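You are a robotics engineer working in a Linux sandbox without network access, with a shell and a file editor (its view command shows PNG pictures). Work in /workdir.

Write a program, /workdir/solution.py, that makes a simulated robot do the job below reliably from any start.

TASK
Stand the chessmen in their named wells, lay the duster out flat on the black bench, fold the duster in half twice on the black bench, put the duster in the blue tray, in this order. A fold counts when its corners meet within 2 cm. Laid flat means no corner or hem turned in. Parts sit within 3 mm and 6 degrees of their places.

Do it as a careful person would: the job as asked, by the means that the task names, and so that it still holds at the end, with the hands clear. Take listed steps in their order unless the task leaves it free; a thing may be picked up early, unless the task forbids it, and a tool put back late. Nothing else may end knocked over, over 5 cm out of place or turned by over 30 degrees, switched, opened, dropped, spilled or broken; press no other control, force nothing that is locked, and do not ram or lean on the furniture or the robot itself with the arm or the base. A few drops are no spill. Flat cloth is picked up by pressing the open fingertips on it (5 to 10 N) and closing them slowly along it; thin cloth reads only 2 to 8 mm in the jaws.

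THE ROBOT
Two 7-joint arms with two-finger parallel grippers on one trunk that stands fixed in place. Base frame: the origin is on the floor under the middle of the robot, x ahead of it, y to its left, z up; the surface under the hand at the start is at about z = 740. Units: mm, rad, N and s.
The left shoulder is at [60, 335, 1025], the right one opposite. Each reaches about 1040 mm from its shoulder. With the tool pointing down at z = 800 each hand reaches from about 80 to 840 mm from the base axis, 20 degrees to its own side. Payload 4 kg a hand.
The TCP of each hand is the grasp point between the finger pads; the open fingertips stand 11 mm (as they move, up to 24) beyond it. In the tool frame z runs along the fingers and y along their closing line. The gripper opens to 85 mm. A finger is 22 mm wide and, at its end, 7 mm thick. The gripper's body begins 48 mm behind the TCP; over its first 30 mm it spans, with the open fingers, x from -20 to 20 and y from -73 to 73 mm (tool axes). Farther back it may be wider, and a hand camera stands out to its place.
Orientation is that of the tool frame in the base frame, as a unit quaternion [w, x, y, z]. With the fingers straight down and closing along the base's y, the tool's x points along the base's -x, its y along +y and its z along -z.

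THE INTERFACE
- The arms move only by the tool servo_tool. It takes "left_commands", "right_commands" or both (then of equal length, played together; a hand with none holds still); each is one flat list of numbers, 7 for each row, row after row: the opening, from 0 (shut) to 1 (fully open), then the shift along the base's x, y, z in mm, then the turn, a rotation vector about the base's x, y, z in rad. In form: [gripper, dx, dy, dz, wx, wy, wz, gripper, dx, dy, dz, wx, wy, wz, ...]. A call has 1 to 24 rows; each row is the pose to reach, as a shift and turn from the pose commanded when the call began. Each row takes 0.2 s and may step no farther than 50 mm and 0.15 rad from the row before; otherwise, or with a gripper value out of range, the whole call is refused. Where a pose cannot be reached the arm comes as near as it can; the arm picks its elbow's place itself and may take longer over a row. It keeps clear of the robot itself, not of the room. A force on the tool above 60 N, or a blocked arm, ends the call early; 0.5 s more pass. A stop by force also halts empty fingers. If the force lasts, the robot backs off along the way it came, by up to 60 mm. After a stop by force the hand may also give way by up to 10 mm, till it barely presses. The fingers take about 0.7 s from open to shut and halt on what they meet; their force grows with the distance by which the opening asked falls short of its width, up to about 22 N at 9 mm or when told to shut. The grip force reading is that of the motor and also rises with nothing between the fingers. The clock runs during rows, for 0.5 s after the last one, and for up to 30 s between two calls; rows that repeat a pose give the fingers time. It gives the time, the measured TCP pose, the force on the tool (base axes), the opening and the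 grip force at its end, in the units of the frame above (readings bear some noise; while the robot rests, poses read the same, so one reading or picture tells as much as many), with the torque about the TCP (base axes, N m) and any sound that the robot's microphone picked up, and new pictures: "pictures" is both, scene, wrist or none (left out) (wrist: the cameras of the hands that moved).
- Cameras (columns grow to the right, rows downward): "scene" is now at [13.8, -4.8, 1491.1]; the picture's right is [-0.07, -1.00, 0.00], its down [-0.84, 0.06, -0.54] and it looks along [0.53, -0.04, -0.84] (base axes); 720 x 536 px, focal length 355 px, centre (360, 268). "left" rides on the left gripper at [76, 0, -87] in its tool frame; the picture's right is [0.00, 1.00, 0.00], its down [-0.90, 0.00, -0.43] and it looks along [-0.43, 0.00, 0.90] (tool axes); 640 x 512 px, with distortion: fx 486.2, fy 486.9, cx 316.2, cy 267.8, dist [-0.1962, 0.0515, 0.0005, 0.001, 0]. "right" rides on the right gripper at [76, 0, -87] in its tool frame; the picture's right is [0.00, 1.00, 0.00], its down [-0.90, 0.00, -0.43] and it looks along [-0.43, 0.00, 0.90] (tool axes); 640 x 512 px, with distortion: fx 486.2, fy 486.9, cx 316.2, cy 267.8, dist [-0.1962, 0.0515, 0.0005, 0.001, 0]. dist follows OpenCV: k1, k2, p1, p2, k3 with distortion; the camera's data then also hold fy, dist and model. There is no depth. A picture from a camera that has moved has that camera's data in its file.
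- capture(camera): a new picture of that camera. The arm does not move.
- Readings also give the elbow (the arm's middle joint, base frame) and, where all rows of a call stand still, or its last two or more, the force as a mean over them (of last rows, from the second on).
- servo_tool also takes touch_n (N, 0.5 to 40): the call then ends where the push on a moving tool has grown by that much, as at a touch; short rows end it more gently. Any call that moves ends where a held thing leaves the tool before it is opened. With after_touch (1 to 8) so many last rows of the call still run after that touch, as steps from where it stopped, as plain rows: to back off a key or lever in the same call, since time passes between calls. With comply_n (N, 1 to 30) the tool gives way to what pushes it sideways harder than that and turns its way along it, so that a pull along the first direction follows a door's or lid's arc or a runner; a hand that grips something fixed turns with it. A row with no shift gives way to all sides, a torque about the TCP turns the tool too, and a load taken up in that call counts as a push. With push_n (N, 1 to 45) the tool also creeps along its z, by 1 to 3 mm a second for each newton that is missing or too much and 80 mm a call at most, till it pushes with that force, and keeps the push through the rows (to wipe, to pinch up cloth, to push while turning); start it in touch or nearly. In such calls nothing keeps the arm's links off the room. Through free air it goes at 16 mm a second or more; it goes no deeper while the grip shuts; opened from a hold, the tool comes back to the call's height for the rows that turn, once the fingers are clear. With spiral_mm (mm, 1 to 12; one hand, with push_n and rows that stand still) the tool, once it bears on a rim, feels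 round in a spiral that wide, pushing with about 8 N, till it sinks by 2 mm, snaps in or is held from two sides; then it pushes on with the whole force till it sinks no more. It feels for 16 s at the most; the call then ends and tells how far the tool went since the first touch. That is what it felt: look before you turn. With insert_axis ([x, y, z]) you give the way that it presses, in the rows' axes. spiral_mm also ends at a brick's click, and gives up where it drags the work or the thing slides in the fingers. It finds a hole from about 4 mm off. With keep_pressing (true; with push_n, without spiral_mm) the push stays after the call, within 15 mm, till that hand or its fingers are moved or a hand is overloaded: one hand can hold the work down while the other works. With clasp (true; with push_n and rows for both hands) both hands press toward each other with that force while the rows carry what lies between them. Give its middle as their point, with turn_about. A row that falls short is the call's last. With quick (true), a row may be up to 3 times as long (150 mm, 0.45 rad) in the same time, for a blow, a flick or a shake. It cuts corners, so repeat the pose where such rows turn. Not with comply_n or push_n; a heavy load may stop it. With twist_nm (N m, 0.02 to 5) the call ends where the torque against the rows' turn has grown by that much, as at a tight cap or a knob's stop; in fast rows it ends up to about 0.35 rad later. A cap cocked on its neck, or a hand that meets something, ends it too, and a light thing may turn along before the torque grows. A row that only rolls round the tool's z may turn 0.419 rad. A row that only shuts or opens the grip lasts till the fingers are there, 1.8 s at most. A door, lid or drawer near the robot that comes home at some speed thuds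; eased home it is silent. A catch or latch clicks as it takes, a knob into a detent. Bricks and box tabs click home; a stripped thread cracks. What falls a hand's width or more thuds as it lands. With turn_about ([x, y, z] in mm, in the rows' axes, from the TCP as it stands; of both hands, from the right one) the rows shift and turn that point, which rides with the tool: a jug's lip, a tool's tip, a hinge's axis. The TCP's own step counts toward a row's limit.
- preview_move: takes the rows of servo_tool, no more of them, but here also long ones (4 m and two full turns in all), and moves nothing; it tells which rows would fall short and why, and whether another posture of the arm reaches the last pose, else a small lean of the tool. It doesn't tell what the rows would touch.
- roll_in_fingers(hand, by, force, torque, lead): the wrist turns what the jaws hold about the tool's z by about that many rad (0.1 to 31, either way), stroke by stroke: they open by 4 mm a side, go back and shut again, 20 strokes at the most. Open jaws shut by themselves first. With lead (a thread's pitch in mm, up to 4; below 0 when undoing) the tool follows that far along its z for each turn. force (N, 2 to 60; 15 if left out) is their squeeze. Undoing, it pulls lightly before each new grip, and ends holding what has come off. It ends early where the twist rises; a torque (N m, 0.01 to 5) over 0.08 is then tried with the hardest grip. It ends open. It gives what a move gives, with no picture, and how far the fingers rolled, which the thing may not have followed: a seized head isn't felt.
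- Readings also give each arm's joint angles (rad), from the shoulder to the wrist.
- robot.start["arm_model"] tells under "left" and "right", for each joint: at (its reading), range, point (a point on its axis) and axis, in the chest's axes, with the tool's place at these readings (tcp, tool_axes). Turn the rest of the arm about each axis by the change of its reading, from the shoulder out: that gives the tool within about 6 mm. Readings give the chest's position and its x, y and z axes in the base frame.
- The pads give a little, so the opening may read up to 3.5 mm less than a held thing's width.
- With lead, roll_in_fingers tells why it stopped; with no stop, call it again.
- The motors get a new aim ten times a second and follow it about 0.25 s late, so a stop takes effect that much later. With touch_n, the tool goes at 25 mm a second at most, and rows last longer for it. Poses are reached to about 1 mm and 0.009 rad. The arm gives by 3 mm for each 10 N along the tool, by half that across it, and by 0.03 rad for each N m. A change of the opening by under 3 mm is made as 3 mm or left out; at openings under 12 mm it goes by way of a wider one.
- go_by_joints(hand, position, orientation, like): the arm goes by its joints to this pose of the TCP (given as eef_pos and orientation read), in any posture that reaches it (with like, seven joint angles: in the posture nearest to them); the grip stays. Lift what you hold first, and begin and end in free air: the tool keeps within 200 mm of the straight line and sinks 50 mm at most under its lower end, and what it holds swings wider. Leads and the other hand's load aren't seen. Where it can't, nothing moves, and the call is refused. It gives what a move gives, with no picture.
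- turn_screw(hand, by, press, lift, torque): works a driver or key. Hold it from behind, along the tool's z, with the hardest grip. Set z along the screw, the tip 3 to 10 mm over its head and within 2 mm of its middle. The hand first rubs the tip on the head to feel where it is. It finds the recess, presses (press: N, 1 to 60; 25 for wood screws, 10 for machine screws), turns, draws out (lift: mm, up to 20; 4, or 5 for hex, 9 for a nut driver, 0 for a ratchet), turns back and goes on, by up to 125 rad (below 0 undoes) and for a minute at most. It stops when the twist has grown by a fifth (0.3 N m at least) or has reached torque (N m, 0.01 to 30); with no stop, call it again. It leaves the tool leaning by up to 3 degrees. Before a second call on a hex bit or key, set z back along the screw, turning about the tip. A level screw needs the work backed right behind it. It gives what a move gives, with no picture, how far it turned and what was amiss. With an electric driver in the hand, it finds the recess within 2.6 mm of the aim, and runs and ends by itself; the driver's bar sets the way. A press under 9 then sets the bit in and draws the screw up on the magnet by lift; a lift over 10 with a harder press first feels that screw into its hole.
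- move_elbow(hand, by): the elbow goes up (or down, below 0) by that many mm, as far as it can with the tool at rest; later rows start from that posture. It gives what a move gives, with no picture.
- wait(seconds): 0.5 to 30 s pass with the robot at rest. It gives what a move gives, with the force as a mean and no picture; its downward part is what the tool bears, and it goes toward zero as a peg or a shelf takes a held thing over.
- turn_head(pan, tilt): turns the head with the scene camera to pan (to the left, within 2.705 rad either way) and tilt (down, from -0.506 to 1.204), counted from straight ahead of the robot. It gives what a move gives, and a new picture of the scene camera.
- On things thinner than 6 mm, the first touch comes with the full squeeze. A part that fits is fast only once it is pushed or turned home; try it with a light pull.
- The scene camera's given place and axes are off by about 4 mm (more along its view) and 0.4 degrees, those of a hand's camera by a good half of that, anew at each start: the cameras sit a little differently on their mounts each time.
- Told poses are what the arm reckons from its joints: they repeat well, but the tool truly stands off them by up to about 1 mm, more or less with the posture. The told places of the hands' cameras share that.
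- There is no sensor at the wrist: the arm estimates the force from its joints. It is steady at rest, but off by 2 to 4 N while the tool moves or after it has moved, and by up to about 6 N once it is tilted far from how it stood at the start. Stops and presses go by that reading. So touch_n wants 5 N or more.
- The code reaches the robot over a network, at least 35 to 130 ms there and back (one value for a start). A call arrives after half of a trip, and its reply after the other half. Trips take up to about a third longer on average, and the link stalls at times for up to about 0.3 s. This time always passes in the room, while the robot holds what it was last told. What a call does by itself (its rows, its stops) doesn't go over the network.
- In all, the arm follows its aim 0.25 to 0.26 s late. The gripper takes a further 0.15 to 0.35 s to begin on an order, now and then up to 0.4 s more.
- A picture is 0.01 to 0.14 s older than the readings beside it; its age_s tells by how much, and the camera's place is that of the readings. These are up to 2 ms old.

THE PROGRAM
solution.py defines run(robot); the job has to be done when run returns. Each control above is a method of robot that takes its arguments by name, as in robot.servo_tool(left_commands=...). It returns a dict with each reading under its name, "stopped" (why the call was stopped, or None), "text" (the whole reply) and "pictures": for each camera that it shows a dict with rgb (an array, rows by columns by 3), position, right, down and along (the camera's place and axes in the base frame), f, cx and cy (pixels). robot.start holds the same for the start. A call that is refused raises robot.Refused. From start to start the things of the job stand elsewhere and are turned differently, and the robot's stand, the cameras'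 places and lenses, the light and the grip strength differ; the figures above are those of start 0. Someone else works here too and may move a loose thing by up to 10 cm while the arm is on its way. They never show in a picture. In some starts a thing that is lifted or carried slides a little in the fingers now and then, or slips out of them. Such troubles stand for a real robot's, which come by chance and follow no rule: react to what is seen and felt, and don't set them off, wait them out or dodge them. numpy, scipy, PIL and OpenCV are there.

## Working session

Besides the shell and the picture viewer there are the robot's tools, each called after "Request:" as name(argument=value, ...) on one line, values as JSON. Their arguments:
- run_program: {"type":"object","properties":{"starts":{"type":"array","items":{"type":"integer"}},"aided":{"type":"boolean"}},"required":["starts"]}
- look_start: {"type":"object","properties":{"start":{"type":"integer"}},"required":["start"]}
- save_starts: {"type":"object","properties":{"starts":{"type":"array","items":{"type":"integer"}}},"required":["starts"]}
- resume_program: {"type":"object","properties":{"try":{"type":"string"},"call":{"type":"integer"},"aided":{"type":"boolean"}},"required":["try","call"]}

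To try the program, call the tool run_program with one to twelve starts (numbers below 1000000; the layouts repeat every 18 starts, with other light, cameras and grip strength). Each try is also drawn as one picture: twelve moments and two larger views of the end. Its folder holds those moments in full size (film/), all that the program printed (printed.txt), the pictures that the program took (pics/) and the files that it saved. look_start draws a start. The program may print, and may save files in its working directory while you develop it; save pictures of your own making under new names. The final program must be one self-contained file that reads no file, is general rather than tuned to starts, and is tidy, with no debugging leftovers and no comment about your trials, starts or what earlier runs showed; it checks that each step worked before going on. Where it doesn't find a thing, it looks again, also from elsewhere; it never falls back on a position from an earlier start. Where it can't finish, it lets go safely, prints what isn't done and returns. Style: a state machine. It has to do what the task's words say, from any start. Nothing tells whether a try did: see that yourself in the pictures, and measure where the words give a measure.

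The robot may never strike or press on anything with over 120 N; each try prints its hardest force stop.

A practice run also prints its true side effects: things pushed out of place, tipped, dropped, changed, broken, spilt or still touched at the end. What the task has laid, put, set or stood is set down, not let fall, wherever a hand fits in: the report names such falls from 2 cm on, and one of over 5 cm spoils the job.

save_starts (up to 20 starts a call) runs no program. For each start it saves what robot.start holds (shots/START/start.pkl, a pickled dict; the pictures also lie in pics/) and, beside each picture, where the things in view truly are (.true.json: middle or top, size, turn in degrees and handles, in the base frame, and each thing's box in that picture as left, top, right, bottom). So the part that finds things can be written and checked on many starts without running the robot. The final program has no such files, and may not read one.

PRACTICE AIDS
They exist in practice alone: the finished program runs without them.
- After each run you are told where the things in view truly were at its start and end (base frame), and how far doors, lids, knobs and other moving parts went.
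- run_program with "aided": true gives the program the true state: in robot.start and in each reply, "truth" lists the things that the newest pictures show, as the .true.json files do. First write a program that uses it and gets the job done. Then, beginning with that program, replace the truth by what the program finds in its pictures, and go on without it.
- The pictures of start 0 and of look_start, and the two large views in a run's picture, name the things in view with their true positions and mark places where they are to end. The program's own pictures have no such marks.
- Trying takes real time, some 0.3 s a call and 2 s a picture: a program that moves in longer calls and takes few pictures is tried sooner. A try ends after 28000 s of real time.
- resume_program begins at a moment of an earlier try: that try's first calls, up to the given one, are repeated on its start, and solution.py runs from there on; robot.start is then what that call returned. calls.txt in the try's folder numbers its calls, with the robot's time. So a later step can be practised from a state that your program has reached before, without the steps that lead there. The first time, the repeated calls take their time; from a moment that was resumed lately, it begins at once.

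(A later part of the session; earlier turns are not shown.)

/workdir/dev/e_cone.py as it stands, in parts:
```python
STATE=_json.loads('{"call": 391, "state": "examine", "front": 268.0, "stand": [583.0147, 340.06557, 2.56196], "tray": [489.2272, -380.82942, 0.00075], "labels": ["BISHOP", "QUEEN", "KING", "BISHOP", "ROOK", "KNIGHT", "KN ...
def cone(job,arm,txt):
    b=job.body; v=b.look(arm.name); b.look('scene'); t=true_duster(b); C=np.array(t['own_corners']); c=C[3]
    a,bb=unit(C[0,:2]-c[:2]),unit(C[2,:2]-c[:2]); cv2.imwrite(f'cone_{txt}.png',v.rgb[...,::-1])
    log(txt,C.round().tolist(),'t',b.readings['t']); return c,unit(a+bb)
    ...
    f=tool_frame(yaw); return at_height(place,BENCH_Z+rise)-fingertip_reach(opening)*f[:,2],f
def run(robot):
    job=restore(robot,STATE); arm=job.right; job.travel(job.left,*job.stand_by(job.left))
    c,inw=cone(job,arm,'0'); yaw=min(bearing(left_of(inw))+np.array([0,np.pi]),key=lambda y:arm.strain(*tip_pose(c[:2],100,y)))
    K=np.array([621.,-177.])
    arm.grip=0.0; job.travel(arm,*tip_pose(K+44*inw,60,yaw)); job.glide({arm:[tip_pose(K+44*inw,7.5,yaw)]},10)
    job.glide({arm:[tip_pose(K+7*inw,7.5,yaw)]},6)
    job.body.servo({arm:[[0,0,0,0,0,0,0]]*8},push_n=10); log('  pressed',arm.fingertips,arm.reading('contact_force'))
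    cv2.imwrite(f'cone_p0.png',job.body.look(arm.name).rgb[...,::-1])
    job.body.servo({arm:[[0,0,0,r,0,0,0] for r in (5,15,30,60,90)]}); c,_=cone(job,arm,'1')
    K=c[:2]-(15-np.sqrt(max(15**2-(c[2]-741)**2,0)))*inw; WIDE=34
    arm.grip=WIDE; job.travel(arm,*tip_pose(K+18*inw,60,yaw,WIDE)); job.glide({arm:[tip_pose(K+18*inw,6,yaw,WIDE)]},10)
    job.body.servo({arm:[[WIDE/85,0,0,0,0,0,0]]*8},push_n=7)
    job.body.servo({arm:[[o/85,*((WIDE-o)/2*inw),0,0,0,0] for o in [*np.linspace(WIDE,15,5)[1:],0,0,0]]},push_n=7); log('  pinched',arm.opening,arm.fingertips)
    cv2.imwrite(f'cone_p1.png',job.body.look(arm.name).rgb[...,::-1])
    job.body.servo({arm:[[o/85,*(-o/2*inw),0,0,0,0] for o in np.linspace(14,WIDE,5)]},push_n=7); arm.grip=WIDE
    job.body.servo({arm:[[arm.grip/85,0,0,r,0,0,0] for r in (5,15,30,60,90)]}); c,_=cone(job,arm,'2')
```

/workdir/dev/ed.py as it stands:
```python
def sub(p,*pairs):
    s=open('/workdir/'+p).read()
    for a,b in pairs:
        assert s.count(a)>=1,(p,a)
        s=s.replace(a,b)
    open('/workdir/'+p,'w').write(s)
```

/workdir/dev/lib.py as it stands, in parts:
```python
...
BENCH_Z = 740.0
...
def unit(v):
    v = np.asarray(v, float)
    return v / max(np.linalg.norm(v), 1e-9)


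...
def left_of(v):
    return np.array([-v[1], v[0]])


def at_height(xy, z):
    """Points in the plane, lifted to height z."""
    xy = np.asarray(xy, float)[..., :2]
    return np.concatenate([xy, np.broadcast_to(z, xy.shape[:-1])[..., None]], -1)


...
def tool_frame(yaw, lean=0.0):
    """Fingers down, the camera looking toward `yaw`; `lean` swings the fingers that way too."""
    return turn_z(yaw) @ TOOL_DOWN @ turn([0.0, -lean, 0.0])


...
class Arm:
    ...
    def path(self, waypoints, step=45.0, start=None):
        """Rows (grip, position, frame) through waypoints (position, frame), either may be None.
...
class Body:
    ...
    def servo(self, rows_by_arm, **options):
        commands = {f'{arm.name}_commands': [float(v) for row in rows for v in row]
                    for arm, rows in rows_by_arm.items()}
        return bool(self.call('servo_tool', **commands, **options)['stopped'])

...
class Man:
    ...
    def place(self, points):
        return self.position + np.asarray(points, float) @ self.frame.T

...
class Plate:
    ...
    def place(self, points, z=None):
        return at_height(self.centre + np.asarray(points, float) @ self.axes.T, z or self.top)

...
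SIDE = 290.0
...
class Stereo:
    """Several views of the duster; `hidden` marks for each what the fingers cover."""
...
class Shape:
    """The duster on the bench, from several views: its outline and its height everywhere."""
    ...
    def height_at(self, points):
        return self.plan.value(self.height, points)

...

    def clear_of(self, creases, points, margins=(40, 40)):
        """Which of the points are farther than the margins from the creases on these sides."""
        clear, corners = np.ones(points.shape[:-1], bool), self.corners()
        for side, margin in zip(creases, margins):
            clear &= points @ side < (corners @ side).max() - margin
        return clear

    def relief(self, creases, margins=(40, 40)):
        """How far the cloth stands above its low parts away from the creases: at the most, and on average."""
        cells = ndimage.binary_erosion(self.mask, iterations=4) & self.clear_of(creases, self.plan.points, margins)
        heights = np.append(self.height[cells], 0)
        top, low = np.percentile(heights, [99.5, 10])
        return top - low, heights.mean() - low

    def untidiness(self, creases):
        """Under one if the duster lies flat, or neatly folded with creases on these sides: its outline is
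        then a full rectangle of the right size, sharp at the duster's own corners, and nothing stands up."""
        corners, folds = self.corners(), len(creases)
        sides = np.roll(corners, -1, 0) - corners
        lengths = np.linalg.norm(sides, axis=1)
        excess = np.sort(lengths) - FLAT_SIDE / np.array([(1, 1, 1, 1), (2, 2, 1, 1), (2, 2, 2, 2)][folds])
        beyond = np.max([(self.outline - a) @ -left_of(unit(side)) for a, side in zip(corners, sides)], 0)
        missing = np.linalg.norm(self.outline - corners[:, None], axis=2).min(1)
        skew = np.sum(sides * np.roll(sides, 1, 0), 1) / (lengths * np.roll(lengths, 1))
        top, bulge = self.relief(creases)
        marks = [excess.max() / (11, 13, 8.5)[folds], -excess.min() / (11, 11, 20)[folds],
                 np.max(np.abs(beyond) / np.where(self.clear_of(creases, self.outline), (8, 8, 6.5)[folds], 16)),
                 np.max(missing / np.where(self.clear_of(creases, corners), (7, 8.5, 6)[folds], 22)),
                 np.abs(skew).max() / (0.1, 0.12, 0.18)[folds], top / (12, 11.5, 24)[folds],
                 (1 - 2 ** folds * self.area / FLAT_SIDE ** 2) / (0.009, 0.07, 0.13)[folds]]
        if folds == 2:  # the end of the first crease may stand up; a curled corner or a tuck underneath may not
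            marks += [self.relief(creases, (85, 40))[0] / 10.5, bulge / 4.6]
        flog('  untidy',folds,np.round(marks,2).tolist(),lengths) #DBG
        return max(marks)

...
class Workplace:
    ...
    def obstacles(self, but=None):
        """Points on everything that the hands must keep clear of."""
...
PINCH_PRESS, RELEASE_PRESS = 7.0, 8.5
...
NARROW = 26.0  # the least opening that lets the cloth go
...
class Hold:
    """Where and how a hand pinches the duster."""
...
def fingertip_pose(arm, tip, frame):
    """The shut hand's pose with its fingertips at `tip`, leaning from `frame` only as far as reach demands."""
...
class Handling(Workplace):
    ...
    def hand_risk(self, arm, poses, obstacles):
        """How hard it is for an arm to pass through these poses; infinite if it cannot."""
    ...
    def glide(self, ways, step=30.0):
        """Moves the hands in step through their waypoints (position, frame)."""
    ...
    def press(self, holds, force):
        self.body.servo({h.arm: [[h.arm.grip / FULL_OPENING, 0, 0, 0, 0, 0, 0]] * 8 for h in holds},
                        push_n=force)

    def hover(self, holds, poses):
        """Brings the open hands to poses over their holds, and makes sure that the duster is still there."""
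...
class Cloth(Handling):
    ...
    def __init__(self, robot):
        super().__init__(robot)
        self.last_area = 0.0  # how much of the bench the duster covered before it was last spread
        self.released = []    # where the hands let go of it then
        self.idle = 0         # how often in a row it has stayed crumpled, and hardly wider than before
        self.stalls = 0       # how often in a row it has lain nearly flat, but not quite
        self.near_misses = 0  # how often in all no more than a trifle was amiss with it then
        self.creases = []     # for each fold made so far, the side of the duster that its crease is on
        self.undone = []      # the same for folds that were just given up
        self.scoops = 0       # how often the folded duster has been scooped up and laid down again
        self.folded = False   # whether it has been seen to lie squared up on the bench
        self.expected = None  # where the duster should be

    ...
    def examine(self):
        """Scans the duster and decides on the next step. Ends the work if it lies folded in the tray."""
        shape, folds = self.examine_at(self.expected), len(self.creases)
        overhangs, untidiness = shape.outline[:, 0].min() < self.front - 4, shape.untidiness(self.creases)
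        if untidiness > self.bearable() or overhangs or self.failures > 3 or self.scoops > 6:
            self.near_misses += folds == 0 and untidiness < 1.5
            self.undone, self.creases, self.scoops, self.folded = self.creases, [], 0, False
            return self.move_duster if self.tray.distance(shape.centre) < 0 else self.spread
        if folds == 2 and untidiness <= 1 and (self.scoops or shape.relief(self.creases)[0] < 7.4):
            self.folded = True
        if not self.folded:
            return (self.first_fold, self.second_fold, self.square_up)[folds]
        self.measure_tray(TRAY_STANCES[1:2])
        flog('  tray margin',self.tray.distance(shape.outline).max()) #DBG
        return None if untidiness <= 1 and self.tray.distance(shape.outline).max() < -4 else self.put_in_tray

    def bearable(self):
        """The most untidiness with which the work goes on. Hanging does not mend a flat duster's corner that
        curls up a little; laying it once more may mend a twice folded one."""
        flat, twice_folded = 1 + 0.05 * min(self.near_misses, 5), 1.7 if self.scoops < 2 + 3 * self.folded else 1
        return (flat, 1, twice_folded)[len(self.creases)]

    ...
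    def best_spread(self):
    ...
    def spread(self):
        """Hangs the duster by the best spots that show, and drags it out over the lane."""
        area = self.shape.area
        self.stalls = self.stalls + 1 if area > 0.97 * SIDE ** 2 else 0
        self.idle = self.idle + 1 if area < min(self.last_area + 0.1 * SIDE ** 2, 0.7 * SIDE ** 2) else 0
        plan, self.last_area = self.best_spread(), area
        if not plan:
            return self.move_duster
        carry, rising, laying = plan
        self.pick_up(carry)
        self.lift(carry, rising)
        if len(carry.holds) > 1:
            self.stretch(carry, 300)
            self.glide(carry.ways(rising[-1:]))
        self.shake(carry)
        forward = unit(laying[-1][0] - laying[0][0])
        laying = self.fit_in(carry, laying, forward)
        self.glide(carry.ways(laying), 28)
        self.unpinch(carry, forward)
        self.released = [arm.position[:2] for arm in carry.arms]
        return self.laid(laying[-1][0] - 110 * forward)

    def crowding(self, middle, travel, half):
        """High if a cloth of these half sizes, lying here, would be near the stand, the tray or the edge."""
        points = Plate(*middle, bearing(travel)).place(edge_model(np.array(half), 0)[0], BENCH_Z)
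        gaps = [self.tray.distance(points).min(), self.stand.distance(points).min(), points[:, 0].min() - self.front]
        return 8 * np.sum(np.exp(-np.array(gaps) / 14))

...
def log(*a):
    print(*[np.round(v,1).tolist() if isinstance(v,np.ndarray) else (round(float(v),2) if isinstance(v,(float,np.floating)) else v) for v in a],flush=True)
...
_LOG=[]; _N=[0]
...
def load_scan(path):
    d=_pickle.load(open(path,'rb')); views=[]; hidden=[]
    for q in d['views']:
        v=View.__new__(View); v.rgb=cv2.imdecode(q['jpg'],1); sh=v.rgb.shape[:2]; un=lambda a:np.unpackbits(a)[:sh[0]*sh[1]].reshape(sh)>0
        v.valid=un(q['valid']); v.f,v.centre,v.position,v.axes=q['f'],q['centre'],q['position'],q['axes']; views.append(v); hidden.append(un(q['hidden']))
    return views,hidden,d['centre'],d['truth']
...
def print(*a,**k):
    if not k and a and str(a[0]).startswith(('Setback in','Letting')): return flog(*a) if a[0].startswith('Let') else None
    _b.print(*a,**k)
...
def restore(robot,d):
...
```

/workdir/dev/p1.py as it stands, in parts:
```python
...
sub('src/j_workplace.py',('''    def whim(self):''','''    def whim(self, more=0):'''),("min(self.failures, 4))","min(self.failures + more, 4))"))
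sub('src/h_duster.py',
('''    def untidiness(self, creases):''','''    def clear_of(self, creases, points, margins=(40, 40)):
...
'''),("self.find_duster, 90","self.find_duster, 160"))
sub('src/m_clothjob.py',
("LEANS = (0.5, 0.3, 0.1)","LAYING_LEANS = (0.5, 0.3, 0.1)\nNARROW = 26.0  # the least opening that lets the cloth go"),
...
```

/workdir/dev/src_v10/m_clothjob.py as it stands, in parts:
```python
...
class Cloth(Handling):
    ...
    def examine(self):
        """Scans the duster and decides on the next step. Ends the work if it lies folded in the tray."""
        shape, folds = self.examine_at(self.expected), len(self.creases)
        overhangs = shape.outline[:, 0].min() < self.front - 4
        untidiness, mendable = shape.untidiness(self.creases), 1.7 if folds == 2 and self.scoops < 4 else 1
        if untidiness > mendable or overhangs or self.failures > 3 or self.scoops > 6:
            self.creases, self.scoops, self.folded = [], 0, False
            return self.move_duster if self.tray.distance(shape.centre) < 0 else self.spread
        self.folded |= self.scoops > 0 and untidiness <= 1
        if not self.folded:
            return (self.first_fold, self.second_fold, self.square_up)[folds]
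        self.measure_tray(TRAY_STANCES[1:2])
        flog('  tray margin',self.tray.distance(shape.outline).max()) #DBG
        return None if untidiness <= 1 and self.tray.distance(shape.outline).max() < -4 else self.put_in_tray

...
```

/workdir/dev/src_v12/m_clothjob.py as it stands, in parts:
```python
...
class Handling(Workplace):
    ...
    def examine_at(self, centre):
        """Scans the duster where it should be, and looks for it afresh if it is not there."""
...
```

View /workdir/pics/m.png

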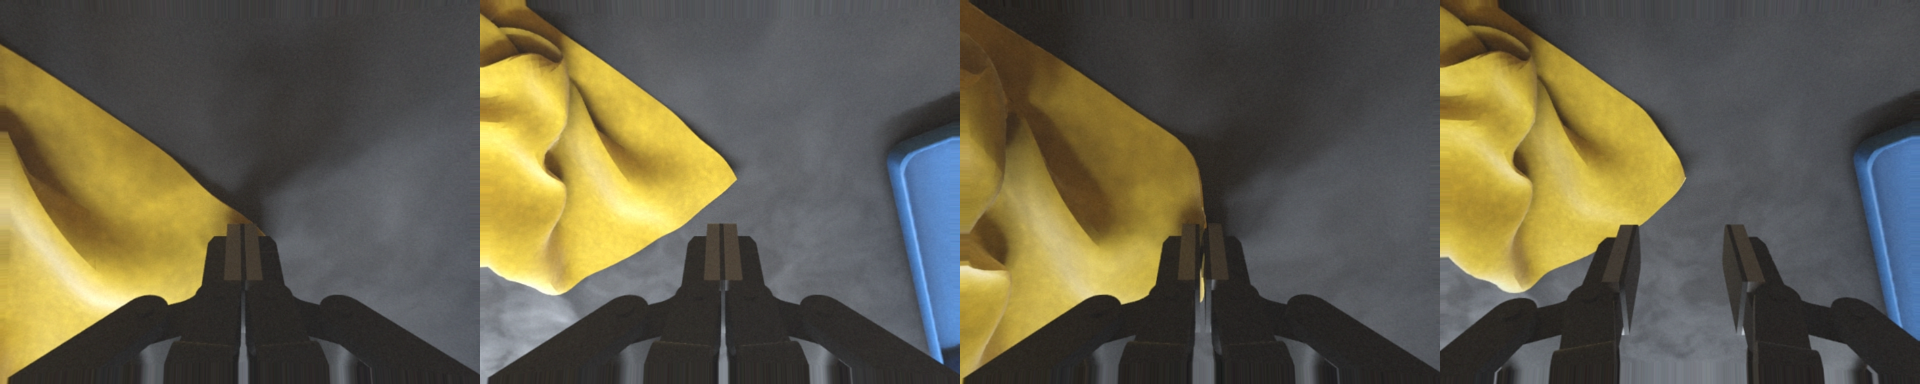

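```bash
cd /workdir && cp -r src dev/src_v12b && python3 - <<'EOF'
import sys; sys.path.insert(0,'dev')
from ed import sub
sub('src/h_duster.py',
('''    def clear_of(self, creases, points, margins=(40, 40)):''',
'''    def shortfalls(self, corners):
        """How far the outline stays from each of these corners."""
        return np.linalg.norm(self.outline - corners[:, None], axis=2).min(1)

    def curled_corner(self):
        """Place of and way inward from the corner that curls up most, if the duster is otherwise spread."""
        if self.area < 0.95 * SIDE ** 2:
            return None
        corners = self.corners()
        shortfalls = self.shortfalls(corners)
        for k in np.argsort(-shortfalls):
            inward = unit(corners[k - 2] - corners[k])
            rise = self.height_at(corners[k] + (shortfalls[k] + np.arange(2, 10))[:, None] * inward).max()
            if 7 < shortfalls[k] < 24 and rise > 4:
                return corners[k], inward
        return None

    def clear_of(self, creases, points, margins=(40, 40)):'''),
('''    def untidiness(self, creases):
        """Under one if the duster lies flat, or neatly folded with creases on these sides: its outline is
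        then a full rectangle of the right size, sharp at the duster's own corners, and nothing stands up."""''',
'''    def untidiness(self, creases, curl=10.5):
        """Under one if the duster lies flat, or neatly folded with creases on these sides: its outline is
        then a full rectangle of the right size, sharp at the duster's own corners, and nothing stands up.
        The top corner of the twice folded duster may rise by `curl`."""'''),
('''        missing = np.linalg.norm(self.outline - corners[:, None], axis=2).min(1)
''',''),
('np.max(missing / np.where(','np.max(self.shortfalls(corners) / np.where('),
('-excess.min() / (11, 11, 20)[folds]','-excess.min() / (11, 7.5, 20)[folds]'),
('self.relief(creases, (85, 40))[0] / 10.5','self.relief(creases, (85, 40))[0] / curl'))
sub('src/m_clothjob.py',
('''        self.creases = []     # for each''','''        self.smoothings = 0   # how often a corner has been smoothed since it was last spread
        self.creases = []     # for each'''),
('''        overhangs, untidiness = shape.outline[:, 0].min() < self.front - 4, shape.untidiness(self.creases)
        if untidiness > self.bearable() or overhangs or self.failures > 3 or self.scoops > 6:
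            self.near_misses += folds == 0 and untidiness < 1.5
''','''        overhangs = shape.outline[:, 0].min() < self.front - 4
        untidiness = shape.untidiness(self.creases, curl=13.2 if self.folded else 10.5)
        if untidiness > self.bearable() or overhangs or self.failures > 3 or self.scoops > 6:
            if folds == 0 and self.smoothings < 2 and shape.curled_corner():
                return self.smooth_corner
            self.near_misses += folds == 0 and untidiness < 1.5
'''),
('''        plan, self.last_area = self.best_spread(), area
''','''        plan, self.last_area, self.smoothings = self.best_spread(), area, 0
'''),
('''    def crowding(self, middle, travel, half):''',
'''    def smooth_corner(self):
        """Strokes a corner that curls up outward with the shut fingers, and presses it flat."""
        (corner, inward), obstacles, options = self.shape.curled_corner(), self.obstacles(), []
        self.smoothings += 1
        for arm, side in itertools.product(self.body.arms, (1, -1)):
            hold = Hold(arm, corner + 7 * inward, inward, 0, side * left_of(inward))
            poses = [fingertip_pose(arm, at_height(hold.place + back * inward, BENCH_Z + rise), tool_frame(hold.yaw))
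                     for back, rise in ((38, 110), (38, 7.5), (0, 7.5))]
            options.append((self.hand_risk(arm, poses, obstacles), hold, poses))
        risk, hold, (above, behind, upon) = min(options, key=lambda option: option[0])
        if risk < np.inf and hold.place[0] > self.front + 20:
            self.hover([hold], [above])
            self.glide({hold.arm: [behind]}, 15)
            self.glide({hold.arm: [upon]}, 6)
            self.press([hold], RELEASE_PRESS)
            self.body.servo({hold.arm: [[0, 0, 0, rise, 0, 0, 0] for rise in (5, 15, 30, 60, 100, 140)]})
            hold.arm.grip = NARROW
        return self.examine

    def crowding(self, middle, travel, half):'''))
EOF
dev/build.sh; cat > dev/t_curl.py <<'EOF'
import sys,glob,re,ast; sys.path.insert(0,'dev')
import lib; from lib import *
lib._LOG.append(open('/dev/null','w'))
for f in sys.argv[1:]:
    run,ns=f.split(':')
    for n in ns.split(','):
        views,hidden,c,t=load_scan(f'runs/{run}/scan{int(n):02d}.pkl'); s=Shape(Stereo(views,hidden),c); C=np.array(t['own_corners']); K=s.corners(); sf=s.shortfalls(K); out=[]
        for k in range(4):
            inw=unit(K[k-2]-K[k]); r=s.height_at(K[k]+(sf[k]+np.arange(2,10))[:,None]*inw).max(); c=C[np.linalg.norm(C[:,:2]-K[k],axis=1).argmin()]
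            if sf[k]>6: out.append(f'short {sf[k]:.0f} rise {r:.1f} true in {(c[:2]-K[k])@inw:.0f} side {(c[:2]-K[k])@left_of(inw):.0f} z {c[2]-740:.0f}')
        print(run,n,round(s.area/SIDE**2,2),round(s.untidiness([]),2),s.curled_corner() is not None,out,flush=True)
EOF
(python3 dev/t_curl.py 063_start41:8,9,11,12,15,17,19,22 062_start60:13,24,25,31 > /tmp/a.txt &  python3 dev/t_curl.py 061_start0:25,26 060_start1:10,12 060_start14:8,9 062_start21:10,25,26 062_start36:41,42,43 > /tmp/b.txt; wait); cat /tmp/a.txt /tmp/b.txt
```

```text
063_start41 8 0.95 7.4 True ['short 8 rise 2.6 true in 6 side 1 z 4', 'short 14 rise 10.2 true in 17 side -3 z 15']
063_start41 9 1.01 1.93 True ['short 13 rise 9.4 true in 16 side -1 z 14']
063_start41 11 1.01 1.81 True ['short 6 rise -0.9 true in 2 side 4 z 1', 'short 13 rise 11.7 true in 16 side -3 z 14']
063_start41 12 1.01 1.85 True ['short 13 rise 7.0 true in 13 side -5 z 14', 'short 8 rise 5.7 true in 5 side -6 z 1']
063_start41 15 1.03 1.39 True ['short 10 rise 8.5 true in 14 side -2 z 14']
063_start41 17 1.04 1.33 True ['short 9 rise 7.5 true in 13 side -5 z 13']
063_start41 19 1.03 1.43 True ['short 10 rise 7.1 true in 11 side -0 z 13']
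063_start41 22 1.03 1.67 True ['short 12 rise 5.9 true in 12 side -6 z 13']
062_start60 13 1.02 0.93 False ['short 7 rise 5.3 true in 3 side 5 z 1']
062_start60 24 0.99 3.45 True ['short 12 rise 5.9 true in 8 side 8 z 12', 'short 8 rise 5.7 true in 7 side 11 z 1', 'short 7 rise 2.3 true in 3 side -6 z 1']
062_start60 25 0.99 3.38 True ['short 11 rise 7.6 true in 8 side 8 z 11']
062_start60 31 1.0 2.0 True ['short 8 rise 6.9 true in 7 side 15 z 1', 'short 10 rise 5.9 true in 7 side -5 z 1', 'short 7 rise 3.5 true in 4 side 6 z 7']
061_start0 25 1.0 2.66 False ['short 7 rise 3.6 true in 5 side -4 z 1', 'short 9 rise 2.1 true in 7 side -1 z 1']
061_start0 26 1.01 1.79 False ['short 7 rise 2.3 true in 5 side -0 z 1']
060_start1 10 0.98 4.69 False ['short 8 rise 0.7 true in 6 side -5 z 1', 'short 15 rise 2.9 true in 25 side 2 z 1']
060_start1 12 1.03 2.35 False ['short 9 rise -0.7 true in 6 side 3 z 1', 'short 16 rise 3.3 true in 27 side -2 z 1']
060_start14 8 1.01 3.62 False ['short 25 rise 8.5 true in 44 side 5 z 1']
060_start14 9 1.02 2.75 True ['short 19 rise 5.3 true in 28 side 4 z 1']
062_start21 10 0.99 3.27 True ['short 8 rise 5.5 true in 6 side 1 z 2', 'short 8 rise 13.5 true in 25 side 8 z 1', 'short 8 rise -1.2 true in 5 side -2 z 1']
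062_start21 25 1.02 2.69 True ['short 19 rise 18.0 true in 25 side 1 z 24']
062_start21 26 1.03 3.05 True ['short 21 rise 16.0 true in 26 side 4 z 24']
062_start36 41 1.0 2.2 True ['short 12 rise 6.8 true in 13 side -0 z 11']
062_start36 42 0.98 4.7 True ['short 7 rise 2.4 true in 5 side 6 z 5', 'short 12 rise 5.2 true in 13 side 0 z 11']
062_start36 43 1.0 2.71 True ['short 8 rise 12.6 true in 13 side -5 z 14']
```

```bash
cd /workdir && python3 - <<'EOF'
import sys; sys.path.insert(0,'dev')
from ed import sub
sub('src/h_duster.py',('if 7 < shortfalls[k] < 24 and rise > 4:','if 8.5 < shortfalls[k] < 24 and rise > 4:'))
sub('src/m_clothjob.py',('if folds == 0 and self.smoothings < 2 and shape.curled_corner():','if folds == 0 and self.stalls and self.smoothings < 2 and shape.curled_corner():'))
s=open('dev/e_cone.py').read(); s=s[:s.index('def run(robot)')]
s+='''def run(robot):
    job=restore(robot,STATE); job.examine_at(np.array([680.,-70.])); job.shape.curled_corner=lambda:(np.array([621.,-177.]),unit(np.array([0.39,0.92])))
    log(job.smooth_corner().__name__); cone(job,job.right,'1'); log(job.left.position,job.right.position,job.left.opening,job.right.opening)
'''
open('dev/e_cone.py','w').write(s)
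EOF
dev/build.sh dev/e_cone.py
```

```text
(no output)
```

Request:
resume_program(try="063_start41", call=391, aided=true)

```text
start 41: the program ran to its end; ended at 661 s after 17 calls; force stops 0; side effects: none; picture: runs/068_start41/film.png
truly, at the start (base frame, mm): cream show stand middle [583.0, 339.0, 752.0], turned 147.0 degrees; red bishop middle [361.0, 284.0, 771.0], turned 24.0 degrees; red queen middle [422.0, 173.0, 779.0], turned -86.0 degrees; red king middle [338.0, 146.0, 786.0], turned 42.0 degrees; red bishop middle [381.0, 434.0, 771.0], turned 147.0 degrees; red rook middle [358.0, 227.0, 766.0], turned 179.0 degrees; red knight middle [590.0, 150.0, 769.0], turned 57.0 degrees; red knight middle [511.0, 178.0, 769.0], turned 179.0 degrees; red rook middle [309.0, 203.0, 766.0], turned -95.0 degrees; duster middle [538.0, 21.0, 757.0], its own corners [[605.0, -20.0, 750.0], [531.0, -88.0, 741.0], [475.0, 25.0, 741.0], [574.0, 108.0, 741.0]], 22% lying open; black bench top [660.0, -20.0, 740.0], turned -90.0 degrees; tray top [490.0, -380.0, 744.0], turned -90.0 degrees; blue tray middle [490.0, -380.0, 751.0], turned -90.0 degrees
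truly, at the end (base frame, mm): cream show stand middle [583.0, 339.0, 752.0], turned 147.0 degrees; red bishop middle [501.0, 350.0, 787.0], turned 21.0 degrees; red queen middle [585.0, 296.0, 795.0], turned -90.0 degrees; red king middle [542.0, 322.0, 802.0], turned -31.0 degrees; red bishop middle [627.0, 268.0, 787.0], turned 143.0 degrees; red rook middle [657.0, 316.0, 782.0], turned 148.0 degrees; red knight middle [573.0, 370.0, 785.0], turned 147.0 degrees; red knight middle [615.0, 343.0, 785.0], turned 147.0 degrees; red rook middle [531.0, 396.0, 782.0], turned -122.0 degrees; duster middle [698.0, -64.0, 753.0], its own corners [[719.0, 10.0, 741.0], [781.0, -16.0, 742.0], [692.0, 25.0, 741.0], [618.0, -181.0, 748.0]], 35% lying open; black bench top [660.0, -20.0, 740.0], turned -90.0 degrees; tray top [490.0, -380.0, 744.0], turned -90.0 degrees; blue tray middle [490.0, -380.0, 751.0], turned -90.0 degrees
examine
1 [[719.0, 10.0, 741.0], [781.0, -16.0, 742.0], [692.0, 25.0, 741.0], [618.0, -181.0, 748.0]] t 660.6
[449.9, 380.0, 999.6] [624.2, -169.5, 898.9] 47.5 0.0
```

```bash
cd /workdir && cut -c1-200 runs/068_start41/trace.txt | tail -14; cat src/a_head.py src/j_workplace.py; grep -c DBG src/*.py
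```

```text
4 641.3 capture camera=right |l 449.8 379.3 999.9 F -1.4 -1.0 0.6 o 47.5 q -0.2 0.1 -0.0 1.9 -0.0 0.9 0.0 |r 688.0 -121.8 1076.2 F 0.1 0.0 -1.2 o 84.7 q 0.2 0.7 0.0 0.8 -0.2 1.4 0.2 
5 642.9 servo_t |l 449.9 379.7 999.6 F -0.9 -0.5 1.1 o 47.5 q -0.2 0.1 -0.0 1.9 -0.0 0.9 0.0 |r 640.1 -36.7 1077.7 F 0.3 0.1 -0.2 o 84.7 q 0.6 0.6 0.1 1.0 0.0 1.3 0.1 
6 642.9 capture camera=right |l 449.9 379.7 999.6 F -0.9 -0.5 1.1 o 47.5 q -0.2 0.1 -0.0 1.9 -0.0 0.9 0.0 |r 640.1 -36.7 1077.7 F 0.3 0.1 -0.2 o 84.7 q 0.6 0.6 0.1 1.0 0.0 1.3 0.1 
7 645.0 servo_t |l 450.0 379.5 999.7 F -0.9 -0.3 2.2 o 47.5 q -0.2 0.1 -0.0 1.9 -0.0 0.9 0.0 |r 555.0 -90.1 1067.0 F 0.9 -0.4 -0.3 o 84.7 q 0.5 0.2 0.1 1.7 0.0 0.6 0.3 
8 645.0 capture camera=right |l 450.0 379.5 999.7 F -0.9 -0.3 2.2 o 47.5 q -0.2 0.1 -0.0 1.9 -0.0 0.9 0.0 |r 555.0 -90.1 1067.0 F 0.9 -0.4 -0.3 o 84.7 q 0.5 0.2 0.1 1.7 0.0 0.6 0.3 
9 647.9 servo_t |l 450.3 380.5 999.7 F -1.1 -0.4 0.9 o 47.5 q -0.2 0.1 -0.0 1.9 -0.0 0.9 0.0 |r 555.0 -90.2 1066.8 F 0.9 -0.4 -0.5 o 84.7 q 0.5 0.2 0.1 1.7 0.0 0.6 0.3 
10 651.8 servo_t |l 449.9 379.9 999.6 F 0.8 -0.8 0.1 o 47.5 q -0.2 0.1 -0.0 1.9 0.0 0.9 0.0 |r 638.7 -136.0 873.9 F 1.2 -1.1 -1.2 o 0.0 q 0.5 0.9 0.3 1.1 -0.3 1.2 -0.6 
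11 651.8 capture camera=right |l 449.9 379.9 999.6 F 0.8 -0.8 0.1 o 47.5 q -0.2 0.1 -0.0 1.9 0.0 0.9 0.0 |r 638.7 -136.0 873.9 F 1.2 -1.1 -1.2 o 0.0 q 0.5 0.9 0.3 1.1 -0.3 1.2 -0.6 
12 654.0 servo_t |l 449.9 380.0 999.6 F 0.9 -0.7 0.0 o 47.5 q -0.2 0.1 -0.0 1.9 0.0 0.9 0.0 |r 638.0 -136.2 771.8 F 0.9 0.7 -0.1 o 0.0 q 0.5 1.0 0.3 1.2 -0.3 1.0 -0.5 
13 655.9 servo_t |l 449.9 379.9 999.6 F 0.8 -0.8 0.1 o 47.5 q -0.2 0.1 -0.0 1.9 0.0 0.9 0.0 |r 623.9 -170.1 771.5 F 1.8 0.4 -1.0 o 0.0 q 0.4 0.9 0.3 1.3 -0.3 0.9 -0.5 
14 658.1 servo_t push_n=8.5 |l 449.7 380.0 999.7 F 0.8 -0.8 0.1 o 47.5 q -0.2 0.1 -0.0 1.9 0.0 0.9 0.0 |r 624.9 -169.7 765.1 F 0.4 -0.7 9.0 o 0.0 q 0.4 1.0 0.3 1.3 -0.3 0.9 -0.5 
15 660.6 servo_t |l 449.9 380.0 999.6 F 1.2 -0.6 0.2 o 47.5 q -0.2 0.1 -0.0 1.9 0.0 0.9 0.0 |r 624.2 -169.5 898.9 F 0.8 0.1 -0.5 o 0.0 q 0.4 0.8 0.3 1.2 -0.2 1.2 -0.5 
16 660.6 capture camera=right |l 449.9 380.0 999.6 F 1.2 -0.6 0.2 o 47.5 q -0.2 0.1 -0.0 1.9 0.0 0.9 0.0 |r 624.2 -169.5 898.9 F 0.8 0.1 -0.5 o 0.0 q 0.4 0.8 0.3 1.2 -0.2 1.2 -0.5 
17 660.6 capture camera=scene |l 449.9 380.0 999.6 F 1.2 -0.6 0.2 o 47.5 q -0.2 0.1 -0.0 1.9 0.0 0.9 0.0 |r 624.2 -169.5 898.9 F 0.8 0.1 -0.5 o 0.0 q 0.4 0.8 0.3 1.2 -0.2 1.2 -0.5 
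"""Stand the chessmen in their wells, then lay out, fold and put away the duster.

Units are mm, rad and N, in the robot's base frame. The job is a state machine (class Job);
every state looks before it acts and checks its own result.
"""
import contextlib
import copy
import itertools

import cv2
import numpy as np
from scipy import ndimage
from scipy.optimize import least_squares, linear_sum_assignment
from scipy.spatial.transform import Rotation

UP = np.array([0.0, 0.0, 1.0])
BENCH_Z = 740.0


class Setback(Exception):
    """A step did not work; the state machine looks again and retries."""


# ---------------------------------------------------------------- geometry

def unit(v):
    v = np.asarray(v, float)
    return v / max(np.linalg.norm(v), 1e-9)


def wrap(angle, period=2 * np.pi):
    return (angle + period / 2) % period - period / 2


def heading(angle):
    return np.array([np.cos(angle), np.sin(angle)])


def bearing(v):
    return float(np.arctan2(v[1], v[0]))


def left_of(v):
    return np.array([-v[1], v[0]])


def at_height(xy, z):
    """Points in the plane, lifted to height z."""
    xy = np.asarray(xy, float)[..., :2]
    return np.concatenate([xy, np.broadcast_to(z, xy.shape[:-1])[..., None]], -1)


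def turn(rotvec):
    return Rotation.from_rotvec(rotvec).as_matrix()


def turn_z(angle):
    return turn([0.0, 0.0, angle])


def rotvec_of(matrix):
    return Rotation.from_matrix(matrix).as_rotvec()


TOOL_DOWN = np.diag([-1.0, 1.0, -1.0])


def tool_frame(yaw, lean=0.0):
    """Fingers down, the camera looking toward `yaw`; `lean` swings the fingers that way too."""
    return turn_z(yaw) @ TOOL_DOWN @ turn([0.0, -lean, 0.0])


def swing_and_yaw(frame):
    """Splits a tool frame into a swing away from straight down and a yaw."""
    axis = np.cross(-UP, frame[:, 2])
    swing = unit(axis) * np.arctan2(np.linalg.norm(axis), -frame[2, 2])
    return swing, bearing(-(turn(-swing) @ frame)[:, 0])


# ---------------------------------------------------------------- the workplace

CAMERA_IN_TOOL = np.array([76.0, 0.0, -87.0])


class Workplace:
    """What is known about the bench, and safe ways over it."""

    def __init__(self, robot):
        self.body = Body(robot)
        self.left, self.right = self.body.arms
        self.front = self.stand = self.leaflet = self.tray = None
        self.labels = None   # the name of each well
        self.seated = set()  # the wells that have their chessmen
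        self.loose = []      # the other chessmen
        self.spots = []      # red things that are not recognised yet
        self.heap = None     # points on the duster, while it is only in the way
        self.failures = 0    # setbacks since the job last got on
        self.chance = np.random.default_rng(0)

    def whim(self, more=0):
        """A cost by chance that grows with the failures, so that a plan that failed is not just repeated."""
        return self.chance.uniform(0, min(self.failures + more, 4))

    def seated_man(self, well):
        return Man(KINDS[self.labels[well]], self.stand.place(WELLS[well], WELL_FLOOR), turn_z(self.stand.yaw))

    @property
    def men(self):
        return self.loose + [self.seated_man(well) for well in self.seated]

    def loose_places(self):
        return [man.middle[:2] for man in self.loose] + self.spots

    def others(self, man):
        return [other for other in self.men if not man or np.linalg.norm(other.middle - man.middle) > 10]

    def obstacles(self, but=None):
        """Points on everything that the hands must keep clear of."""
        points = [np.zeros((0, 3)), *(man.envelope for man in self.others(but))]
        points += [Man(KINDS['KING'], at_height(spot, BENCH_Z), np.eye(3)).envelope for spot in self.spots]
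        if self.stand:
            points.append(self.stand.place(Plan(-Stand.half, Stand.half + 1, 10).points.reshape(-1, 2)))
        if self.leaflet:
            points.append(self.leaflet.points)
        if self.tray:
            points.append(self.tray.place(edge_model(Tray.half, 0)[0][::2]))
        if self.heap is not None:
            points.append(self.heap)
        return np.concatenate(points)

    def travel(self, arm, goal, frame, load=None, step=45.0):
        """Goes up, over and down to a pose, at the lowest height that is clear.

        `load` holds points of what is carried, in the tool frame.
        """
        goal, start, points = np.asarray(goal, float), arm.position, self.obstacles()
        outward = unit((start + goal)[:2] / 2 - arm.shoulder[:2])

        def safe(position, row_frame):
            if (not 250 < arm.posture(position, row_frame)[0] < 728
                    or lowest_point(position, row_frame, arm.grip) < BENCH_Z + 14
                    or hand_clearance(position, row_frame, arm.grip, points) < 14):
                return False
            if load is None:
                return True
            carried = position + load @ row_frame.T
            near = points[np.linalg.norm(points - carried.mean(0), axis=1) < 80]
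            return (carried[:, 2].min() > BENCH_Z + 14
                    and np.linalg.norm(near[:, None] - carried, axis=2).min(initial=np.inf) > 14)

        lowest = min(start[2], goal[2])
        for rise, bow in itertools.product(np.arange(0, 330, 20), (0, 70)):
            height = lowest + rise
            first, last = at_height(start, max(height, start[2])), at_height(goal, max(height, goal[2]))
            across = [(last, frame)]
            if bow:
                across.insert(0, ((first + last) / 2 + at_height(bow * outward, 0), None))
            if all(safe(*row[1:]) for row in arm.path(across, 25.0, start=first)):
                ends = [(first, None)] if first[2] > start[2] + 1 else []
                return arm.move(*ends, *across, *([(goal, frame)] if last[2] > goal[2] + 1 else []), step=step)
        raise Setback(f'there is no clear way for the {arm.name} hand')

    def park(self, *arms):
        """Takes the hands out of the head camera's view of the bench."""
        for arm in arms or self.body.arms:
            place = np.array([380.0, 560.0 if arm is self.left else -480.0, 1060.0])
            if np.linalg.norm(arm.position - place) > 20:
                self.travel(arm, place, tool_frame(arm.side * np.pi / 2))
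                arm.straighten()

    def look_poses(self, arm, target, distance, slant, yaws, lean=0.0):
        """Hand poses (yaw, position, frame) from which its camera sees the target `slant` off the vertical."""
        points, poses = self.obstacles(), []
        for yaw in yaws:
            frame = tool_frame(yaw, max(slant - 0.42, lean))
            eye = target + distance * at_height(-np.sin(slant) * heading(yaw), np.cos(slant))
            position = eye - frame @ CAMERA_IN_TOOL
            if arm.can_reach(position, frame) and hand_clearance(position, frame, arm.grip, points) > 18:
                poses.append((yaw, position, frame))
        return poses

    def effort(self, arm, position, frame):
        """A measure of how far the wrist must turn for a pose, and of how near its limit it gets."""
        roll = arm.posture(position, frame)[2]
        return abs(roll - arm.roll) + 4 * max(abs(roll - np.pi) - 2.3, 0)

    def look_down(self, arm, target, distance):
        """A view of a place from above, and what the fingers hide in it; None if it is out of reach."""
        arm.grip = FULL_OPENING
        poses = self.look_poses(arm, target, distance, 0.1, np.arange(12) * np.pi / 6, lean=-0.3)
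        if not poses:
            return None
        self.travel(arm, *min(poses, key=lambda pose: self.effort(arm, *pose[1:]) + 2 * self.whim())[1:])
        view = self.body.look(arm.name)
        return view, fingers_in(view, arm)

    def overviews(self, point):
        """Views of the bench, each with what the robot hides in it: first the head's, then the hands'."""
        self.park()
        for aside in (0, 0.4, -0.4):
            view = self.body.aim_head(turn_z(aside) @ at_height(point, BENCH_Z))
            yield view, arms_in(view, self.body.arms)
        for arm in self.body.arms[::1 if point[1] > 0 else -1]:
            for x, y in ((400, 480), (620, 480), (620, 110), (400, 110)):
                sight = self.look_down(arm, np.array([x, arm.side * y, BENCH_Z]), 470)
                if sight:
                    yield sight
            self.park(arm)

    def known_red(self, view, margin, but=None):
        return grow(silhouette(view, [part for man in self.others(but) for part in man.parts]), margin)

    def note_stand(self, view, hidden):
        """Looks for the stand in an overview, and notes it if it is new or has moved."""
        if self.leaflet:
            hidden = hidden | silhouette(view, [self.leaflet.solid]) & ~silhouette(view, [self.stand.solid] if self.stand else [])
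        stand, strength = search_stand(view, hidden, (250, -350), (850, 700))
        flog('stand seen',stand.pose,strength) #DBG
        if strength > 0.3 and not self.stand:
            self.stand = stand
        elif strength > 0.3 and np.linalg.norm(stand.centre - self.stand.centre) > 20:
            self.stand = Stand(*stand.centre, self.stand.yaw + wrap(stand.yaw - self.stand.yaw, np.pi))
        return strength > 0.3

    def note_red(self, view, hidden):
        """Forgets the loose chessmen that an overview shows to be gone, and notes new red things."""
        red, shown = red_mask(view) & ~hidden, view.valid & ~hidden
        if self.leaflet:
            printed = silhouette(view, [self.leaflet.solid])
            red &= ~(printed & grow(white_mask(view, hidden), 3)) & ~ndimage.binary_erosion(printed, iterations=8)
        slack = 0.012 * view.f
        missing = shown & ~grow(red | yellow_mask(view), slack)
        self.loose = [man for man in self.loose
                      if np.sum(missing[outline := silhouette(view, man.parts)]) <= 0.3 * outline.sum()]
        for spot in red_spots(view, red & ~self.known_red(view, slack)):
            if all(np.linalg.norm(spot - other) > 30 for other in self.spots):
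                self.spots.append(spot)
        flog('red',len(self.loose),len(self.seated),'spots',np.array(self.spots)) #DBG

    def survey_bench(self):
        """Looks for the leaflet, the stand and the chessmen; the more has failed, the farther it looks."""
        self.spots, found = [], False
        for count, (view, hidden) in enumerate(self.overviews((480, 170))):
            found = found or self.note_stand(view, hidden)
            if count < 3 and not self.leaflet:
                self.leaflet = find_leaflet(view, hidden | grow(silhouette(view, [self.stand.solid] if found else []), 3))
            self.note_red(view, hidden)
            if found and (len(self.men) + len(self.spots) >= len(WELLS) or count >= 4 * (self.failures - 1)):
                break
        return found
src/a_head.py:0
src/b_arm.py:5
src/c_view.py:0
src/d_colour.py:0
src/e_chess.py:1
src/f_stand.py:0
src/g_hand.py:0
src/h_duster.py:2
src/j_workplace.py:2
src/k_chessjob.py:11
src/m_clothjob.py:23
src/z_job.py:4
```

```bash
cd /workdir && grep -n "DBG" src/*.py | cut -c1-170; grep -n "def sees" -B2 -A6 src/c_view.py; grep -n "print(" src/*.py | cut -c1-170
```

```text
src/b_arm.py:85:            before=self.reading('elbow') #DBG
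src/b_arm.py:87:            flog('  elbow',self.name,before,self.reading('elbow'),self.high_elbow(self.position, self.frame)) #DBG
src/b_arm.py:96:            flog('straighten',self.name,joints,np.array(like)) #DBG
src/b_arm.py:161:        trace(self,control,arguments) #DBG
src/b_arm.py:187:                    flog('short',arm.name,arm.position,position,rotvec_of(frame @ arm.frame.T)*57,arm.reading('joint angles'),self.readings['stopped']) #
src/e_chess.py:233:    flog('  fit',best.kind.name,best.position,'face',np.degrees(best.facing),'axis',np.round(best.frame[:,2],2).tolist(),best.misfit,rival.kind.name,ri
src/h_duster.py:197:        flog('  untidy',folds,np.round(marks,2).tolist(),lengths) #DBG
src/h_duster.py:210:        flog('  moved?',np.sum(wrong & clear)/max(np.sum(expected & clear),1),np.sum(expected & clear)) #DBG
src/j_workplace.py:140:        flog('stand seen',stand.pose,strength) #DBG
src/j_workplace.py:160:        flog('red',len(self.loose),len(self.seated),'spots',np.array(self.spots)) #DBG
src/k_chessjob.py:71:        flog('  stand',stand.pose[:2],np.degrees(stand.yaw),stand.support) #DBG
src/k_chessjob.py:91:            flog('calib view',found.pose[:2],np.degrees(found.yaw),found.support) #DBG
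src/k_chessjob.py:101:        flog('calib',np.round(error[:3],2).tolist(),np.degrees(error[3:]).round(2).tolist(),stand.pose[:2],np.degrees(stand.yaw),'gap',gap,labels,ma
src/k_chessjob.py:128:        flog('  in well',well,seen.position-man.position,seen.misfit,'t',self.body.readings['t'],'rt',_time.time()-_T0) #DBG
src/k_chessjob.py:201:        flog('  lumps',spot,[(np.round(a).tolist(),np.round(b,2).tolist()) for a,b in lumps]) #DBG
src/k_chessjob.py:226:                flog('choose',self.man.kind.name,self.man.position,np.round(self.man.frame[:,2],2).tolist(),'well',self.well,np.degrees(np.array(sel
src/k_chessjob.py:296:        flog('  gripped',arm.opening,width) #DBG
src/k_chessjob.py:322:        flog('  hover',seen.position,np.degrees(seen.facing),seen.misfit) #DBG
src/k_chessjob.py:345:        hold_log(self,man,seen,sunk) #DBG
src/k_chessjob.py:387:            flog('  down',miss,self.in_hand().position-self.stand.place(WELLS[self.well],WELL_FLOOR),arm.opening,self.body.readings['stopped']) #DBG
src/k_chessjob.py:441:        flog('  aside',goal.position,goal.frame[:,2],np.degrees(goal.facing)) #DBG
src/m_clothjob.py:155:                flog('tray view',found.pose,found.support,len(seen.which)) #DBG
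src/m_clothjob.py:169:        flog('tray',self.body.mount_errors['right'][:3],np.degrees(self.body.mount_errors['right'][3:])*10,self.tray.pose,'front',self.front) #DBG
src/m_clothjob.py:194:        flog('lane',lane.pose,np.degrees(lane.yaw),lane.front,lane.back,best[0]) #DBG
src/m_clothjob.py:225:        flog('scan by',arm.name,cost) #DBG
src/m_clothjob.py:233:        dump(self, centre) #DBG
src/m_clothjob.py:236:            flog('TRAY MOVED?') #DBG
src/m_clothjob.py:248:        self.last_views=views,hidden #DBG
src/m_clothjob.py:345:        for h in holds: flog('  pinched',h.arm.name,h.place,h.opening,h.arm.opening) #DBG
src/m_clothjob.py:372:            flog('  SWING FIRST') #DBG
src/m_clothjob.py:394:        flog('  stretched',carry.width,tension,self.left.opening,self.right.opening) #DBG
src/m_clothjob.py:404:        flog('  SHAKE OFF',self.tension()) #DBG
src/m_clothjob.py:446:                flog('  fit in',f'{aside}/{short}',carry.width,width,carry.cramped) #DBG
src/m_clothjob.py:529:        flog('  tray margin',self.tray.distance(shape.outline).max()) #DBG
src/m_clothjob.py:663:                self.note=''.join('c' if p.is_tip else 'h' for p in option[0])+('-' if plan[2][0][0][0]<plan[2][-1][0][0] else '+'); self.note=self.
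src/m_clothjob.py:664:        if best[0] < np.inf: flog(' spread',*said) #DBG
src/m_clothjob.py:742:                    said=(cost,extra,len(option[0]),option[1],round(np.degrees(bearing(option[2]))),option[3],round(np.degrees(plan[0].swing))) #DBG
src/m_clothjob.py:745:        flog(' hang',*said) #DBG
src/m_clothjob.py:751:        SNAP(self,'hang') #DBG
src/m_clothjob.py:754:        SNAP(self,'laid') #DBG
src/m_clothjob.py:836:        SNAP(self,'arch',hold.arm) #DBG
src/m_clothjob.py:838:        flog('  arch',least_depth,depth) #DBG
src/m_clothjob.py:845:        SNAP(self,'caught',hold.arm) #DBG
src/m_clothjob.py:886:        SNAP(self,'scooped',hold.arm) #DBG
src/z_job.py:31:            flog('clear?',found and self.stand.distance(shape.outline).min(),near) #DBG
src/z_job.py:77:                flog('STATE',state.__name__,'t',self.body.readings['t'],'rt',_time.time()-_T0) #DBG
src/z_job.py:78:                save_state(self,state) #DBG
src/z_job.py:82:                setback_log(self,setback) #DBG
49-        return pick(image, pixels)
50-
51:    def sees(self, points):
52-        return self.sample(self.valid, points) > 0.99
53-
54-
55-def pick(image, pixels):
56-    """Bilinear samples of an image at an array of pixel positions."""
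57-    image = np.asarray(image, np.float32)
src/z_job.py:49:            print(f'Letting go on the spot: {setback}.')
src/z_job.py:81:                print(f'Setback in {state.__name__}: {setback}.')
src/z_job.py:101:            print(f'Not done: only {len(self.seated)} of the {len(WELLS)} chessmen are seen to stand in their wells.')
src/z_job.py:103:            print('Not done: the duster does not lie in the tray, laid flat and folded twice.')
src/z_job.py:105:            print('Done.')
```

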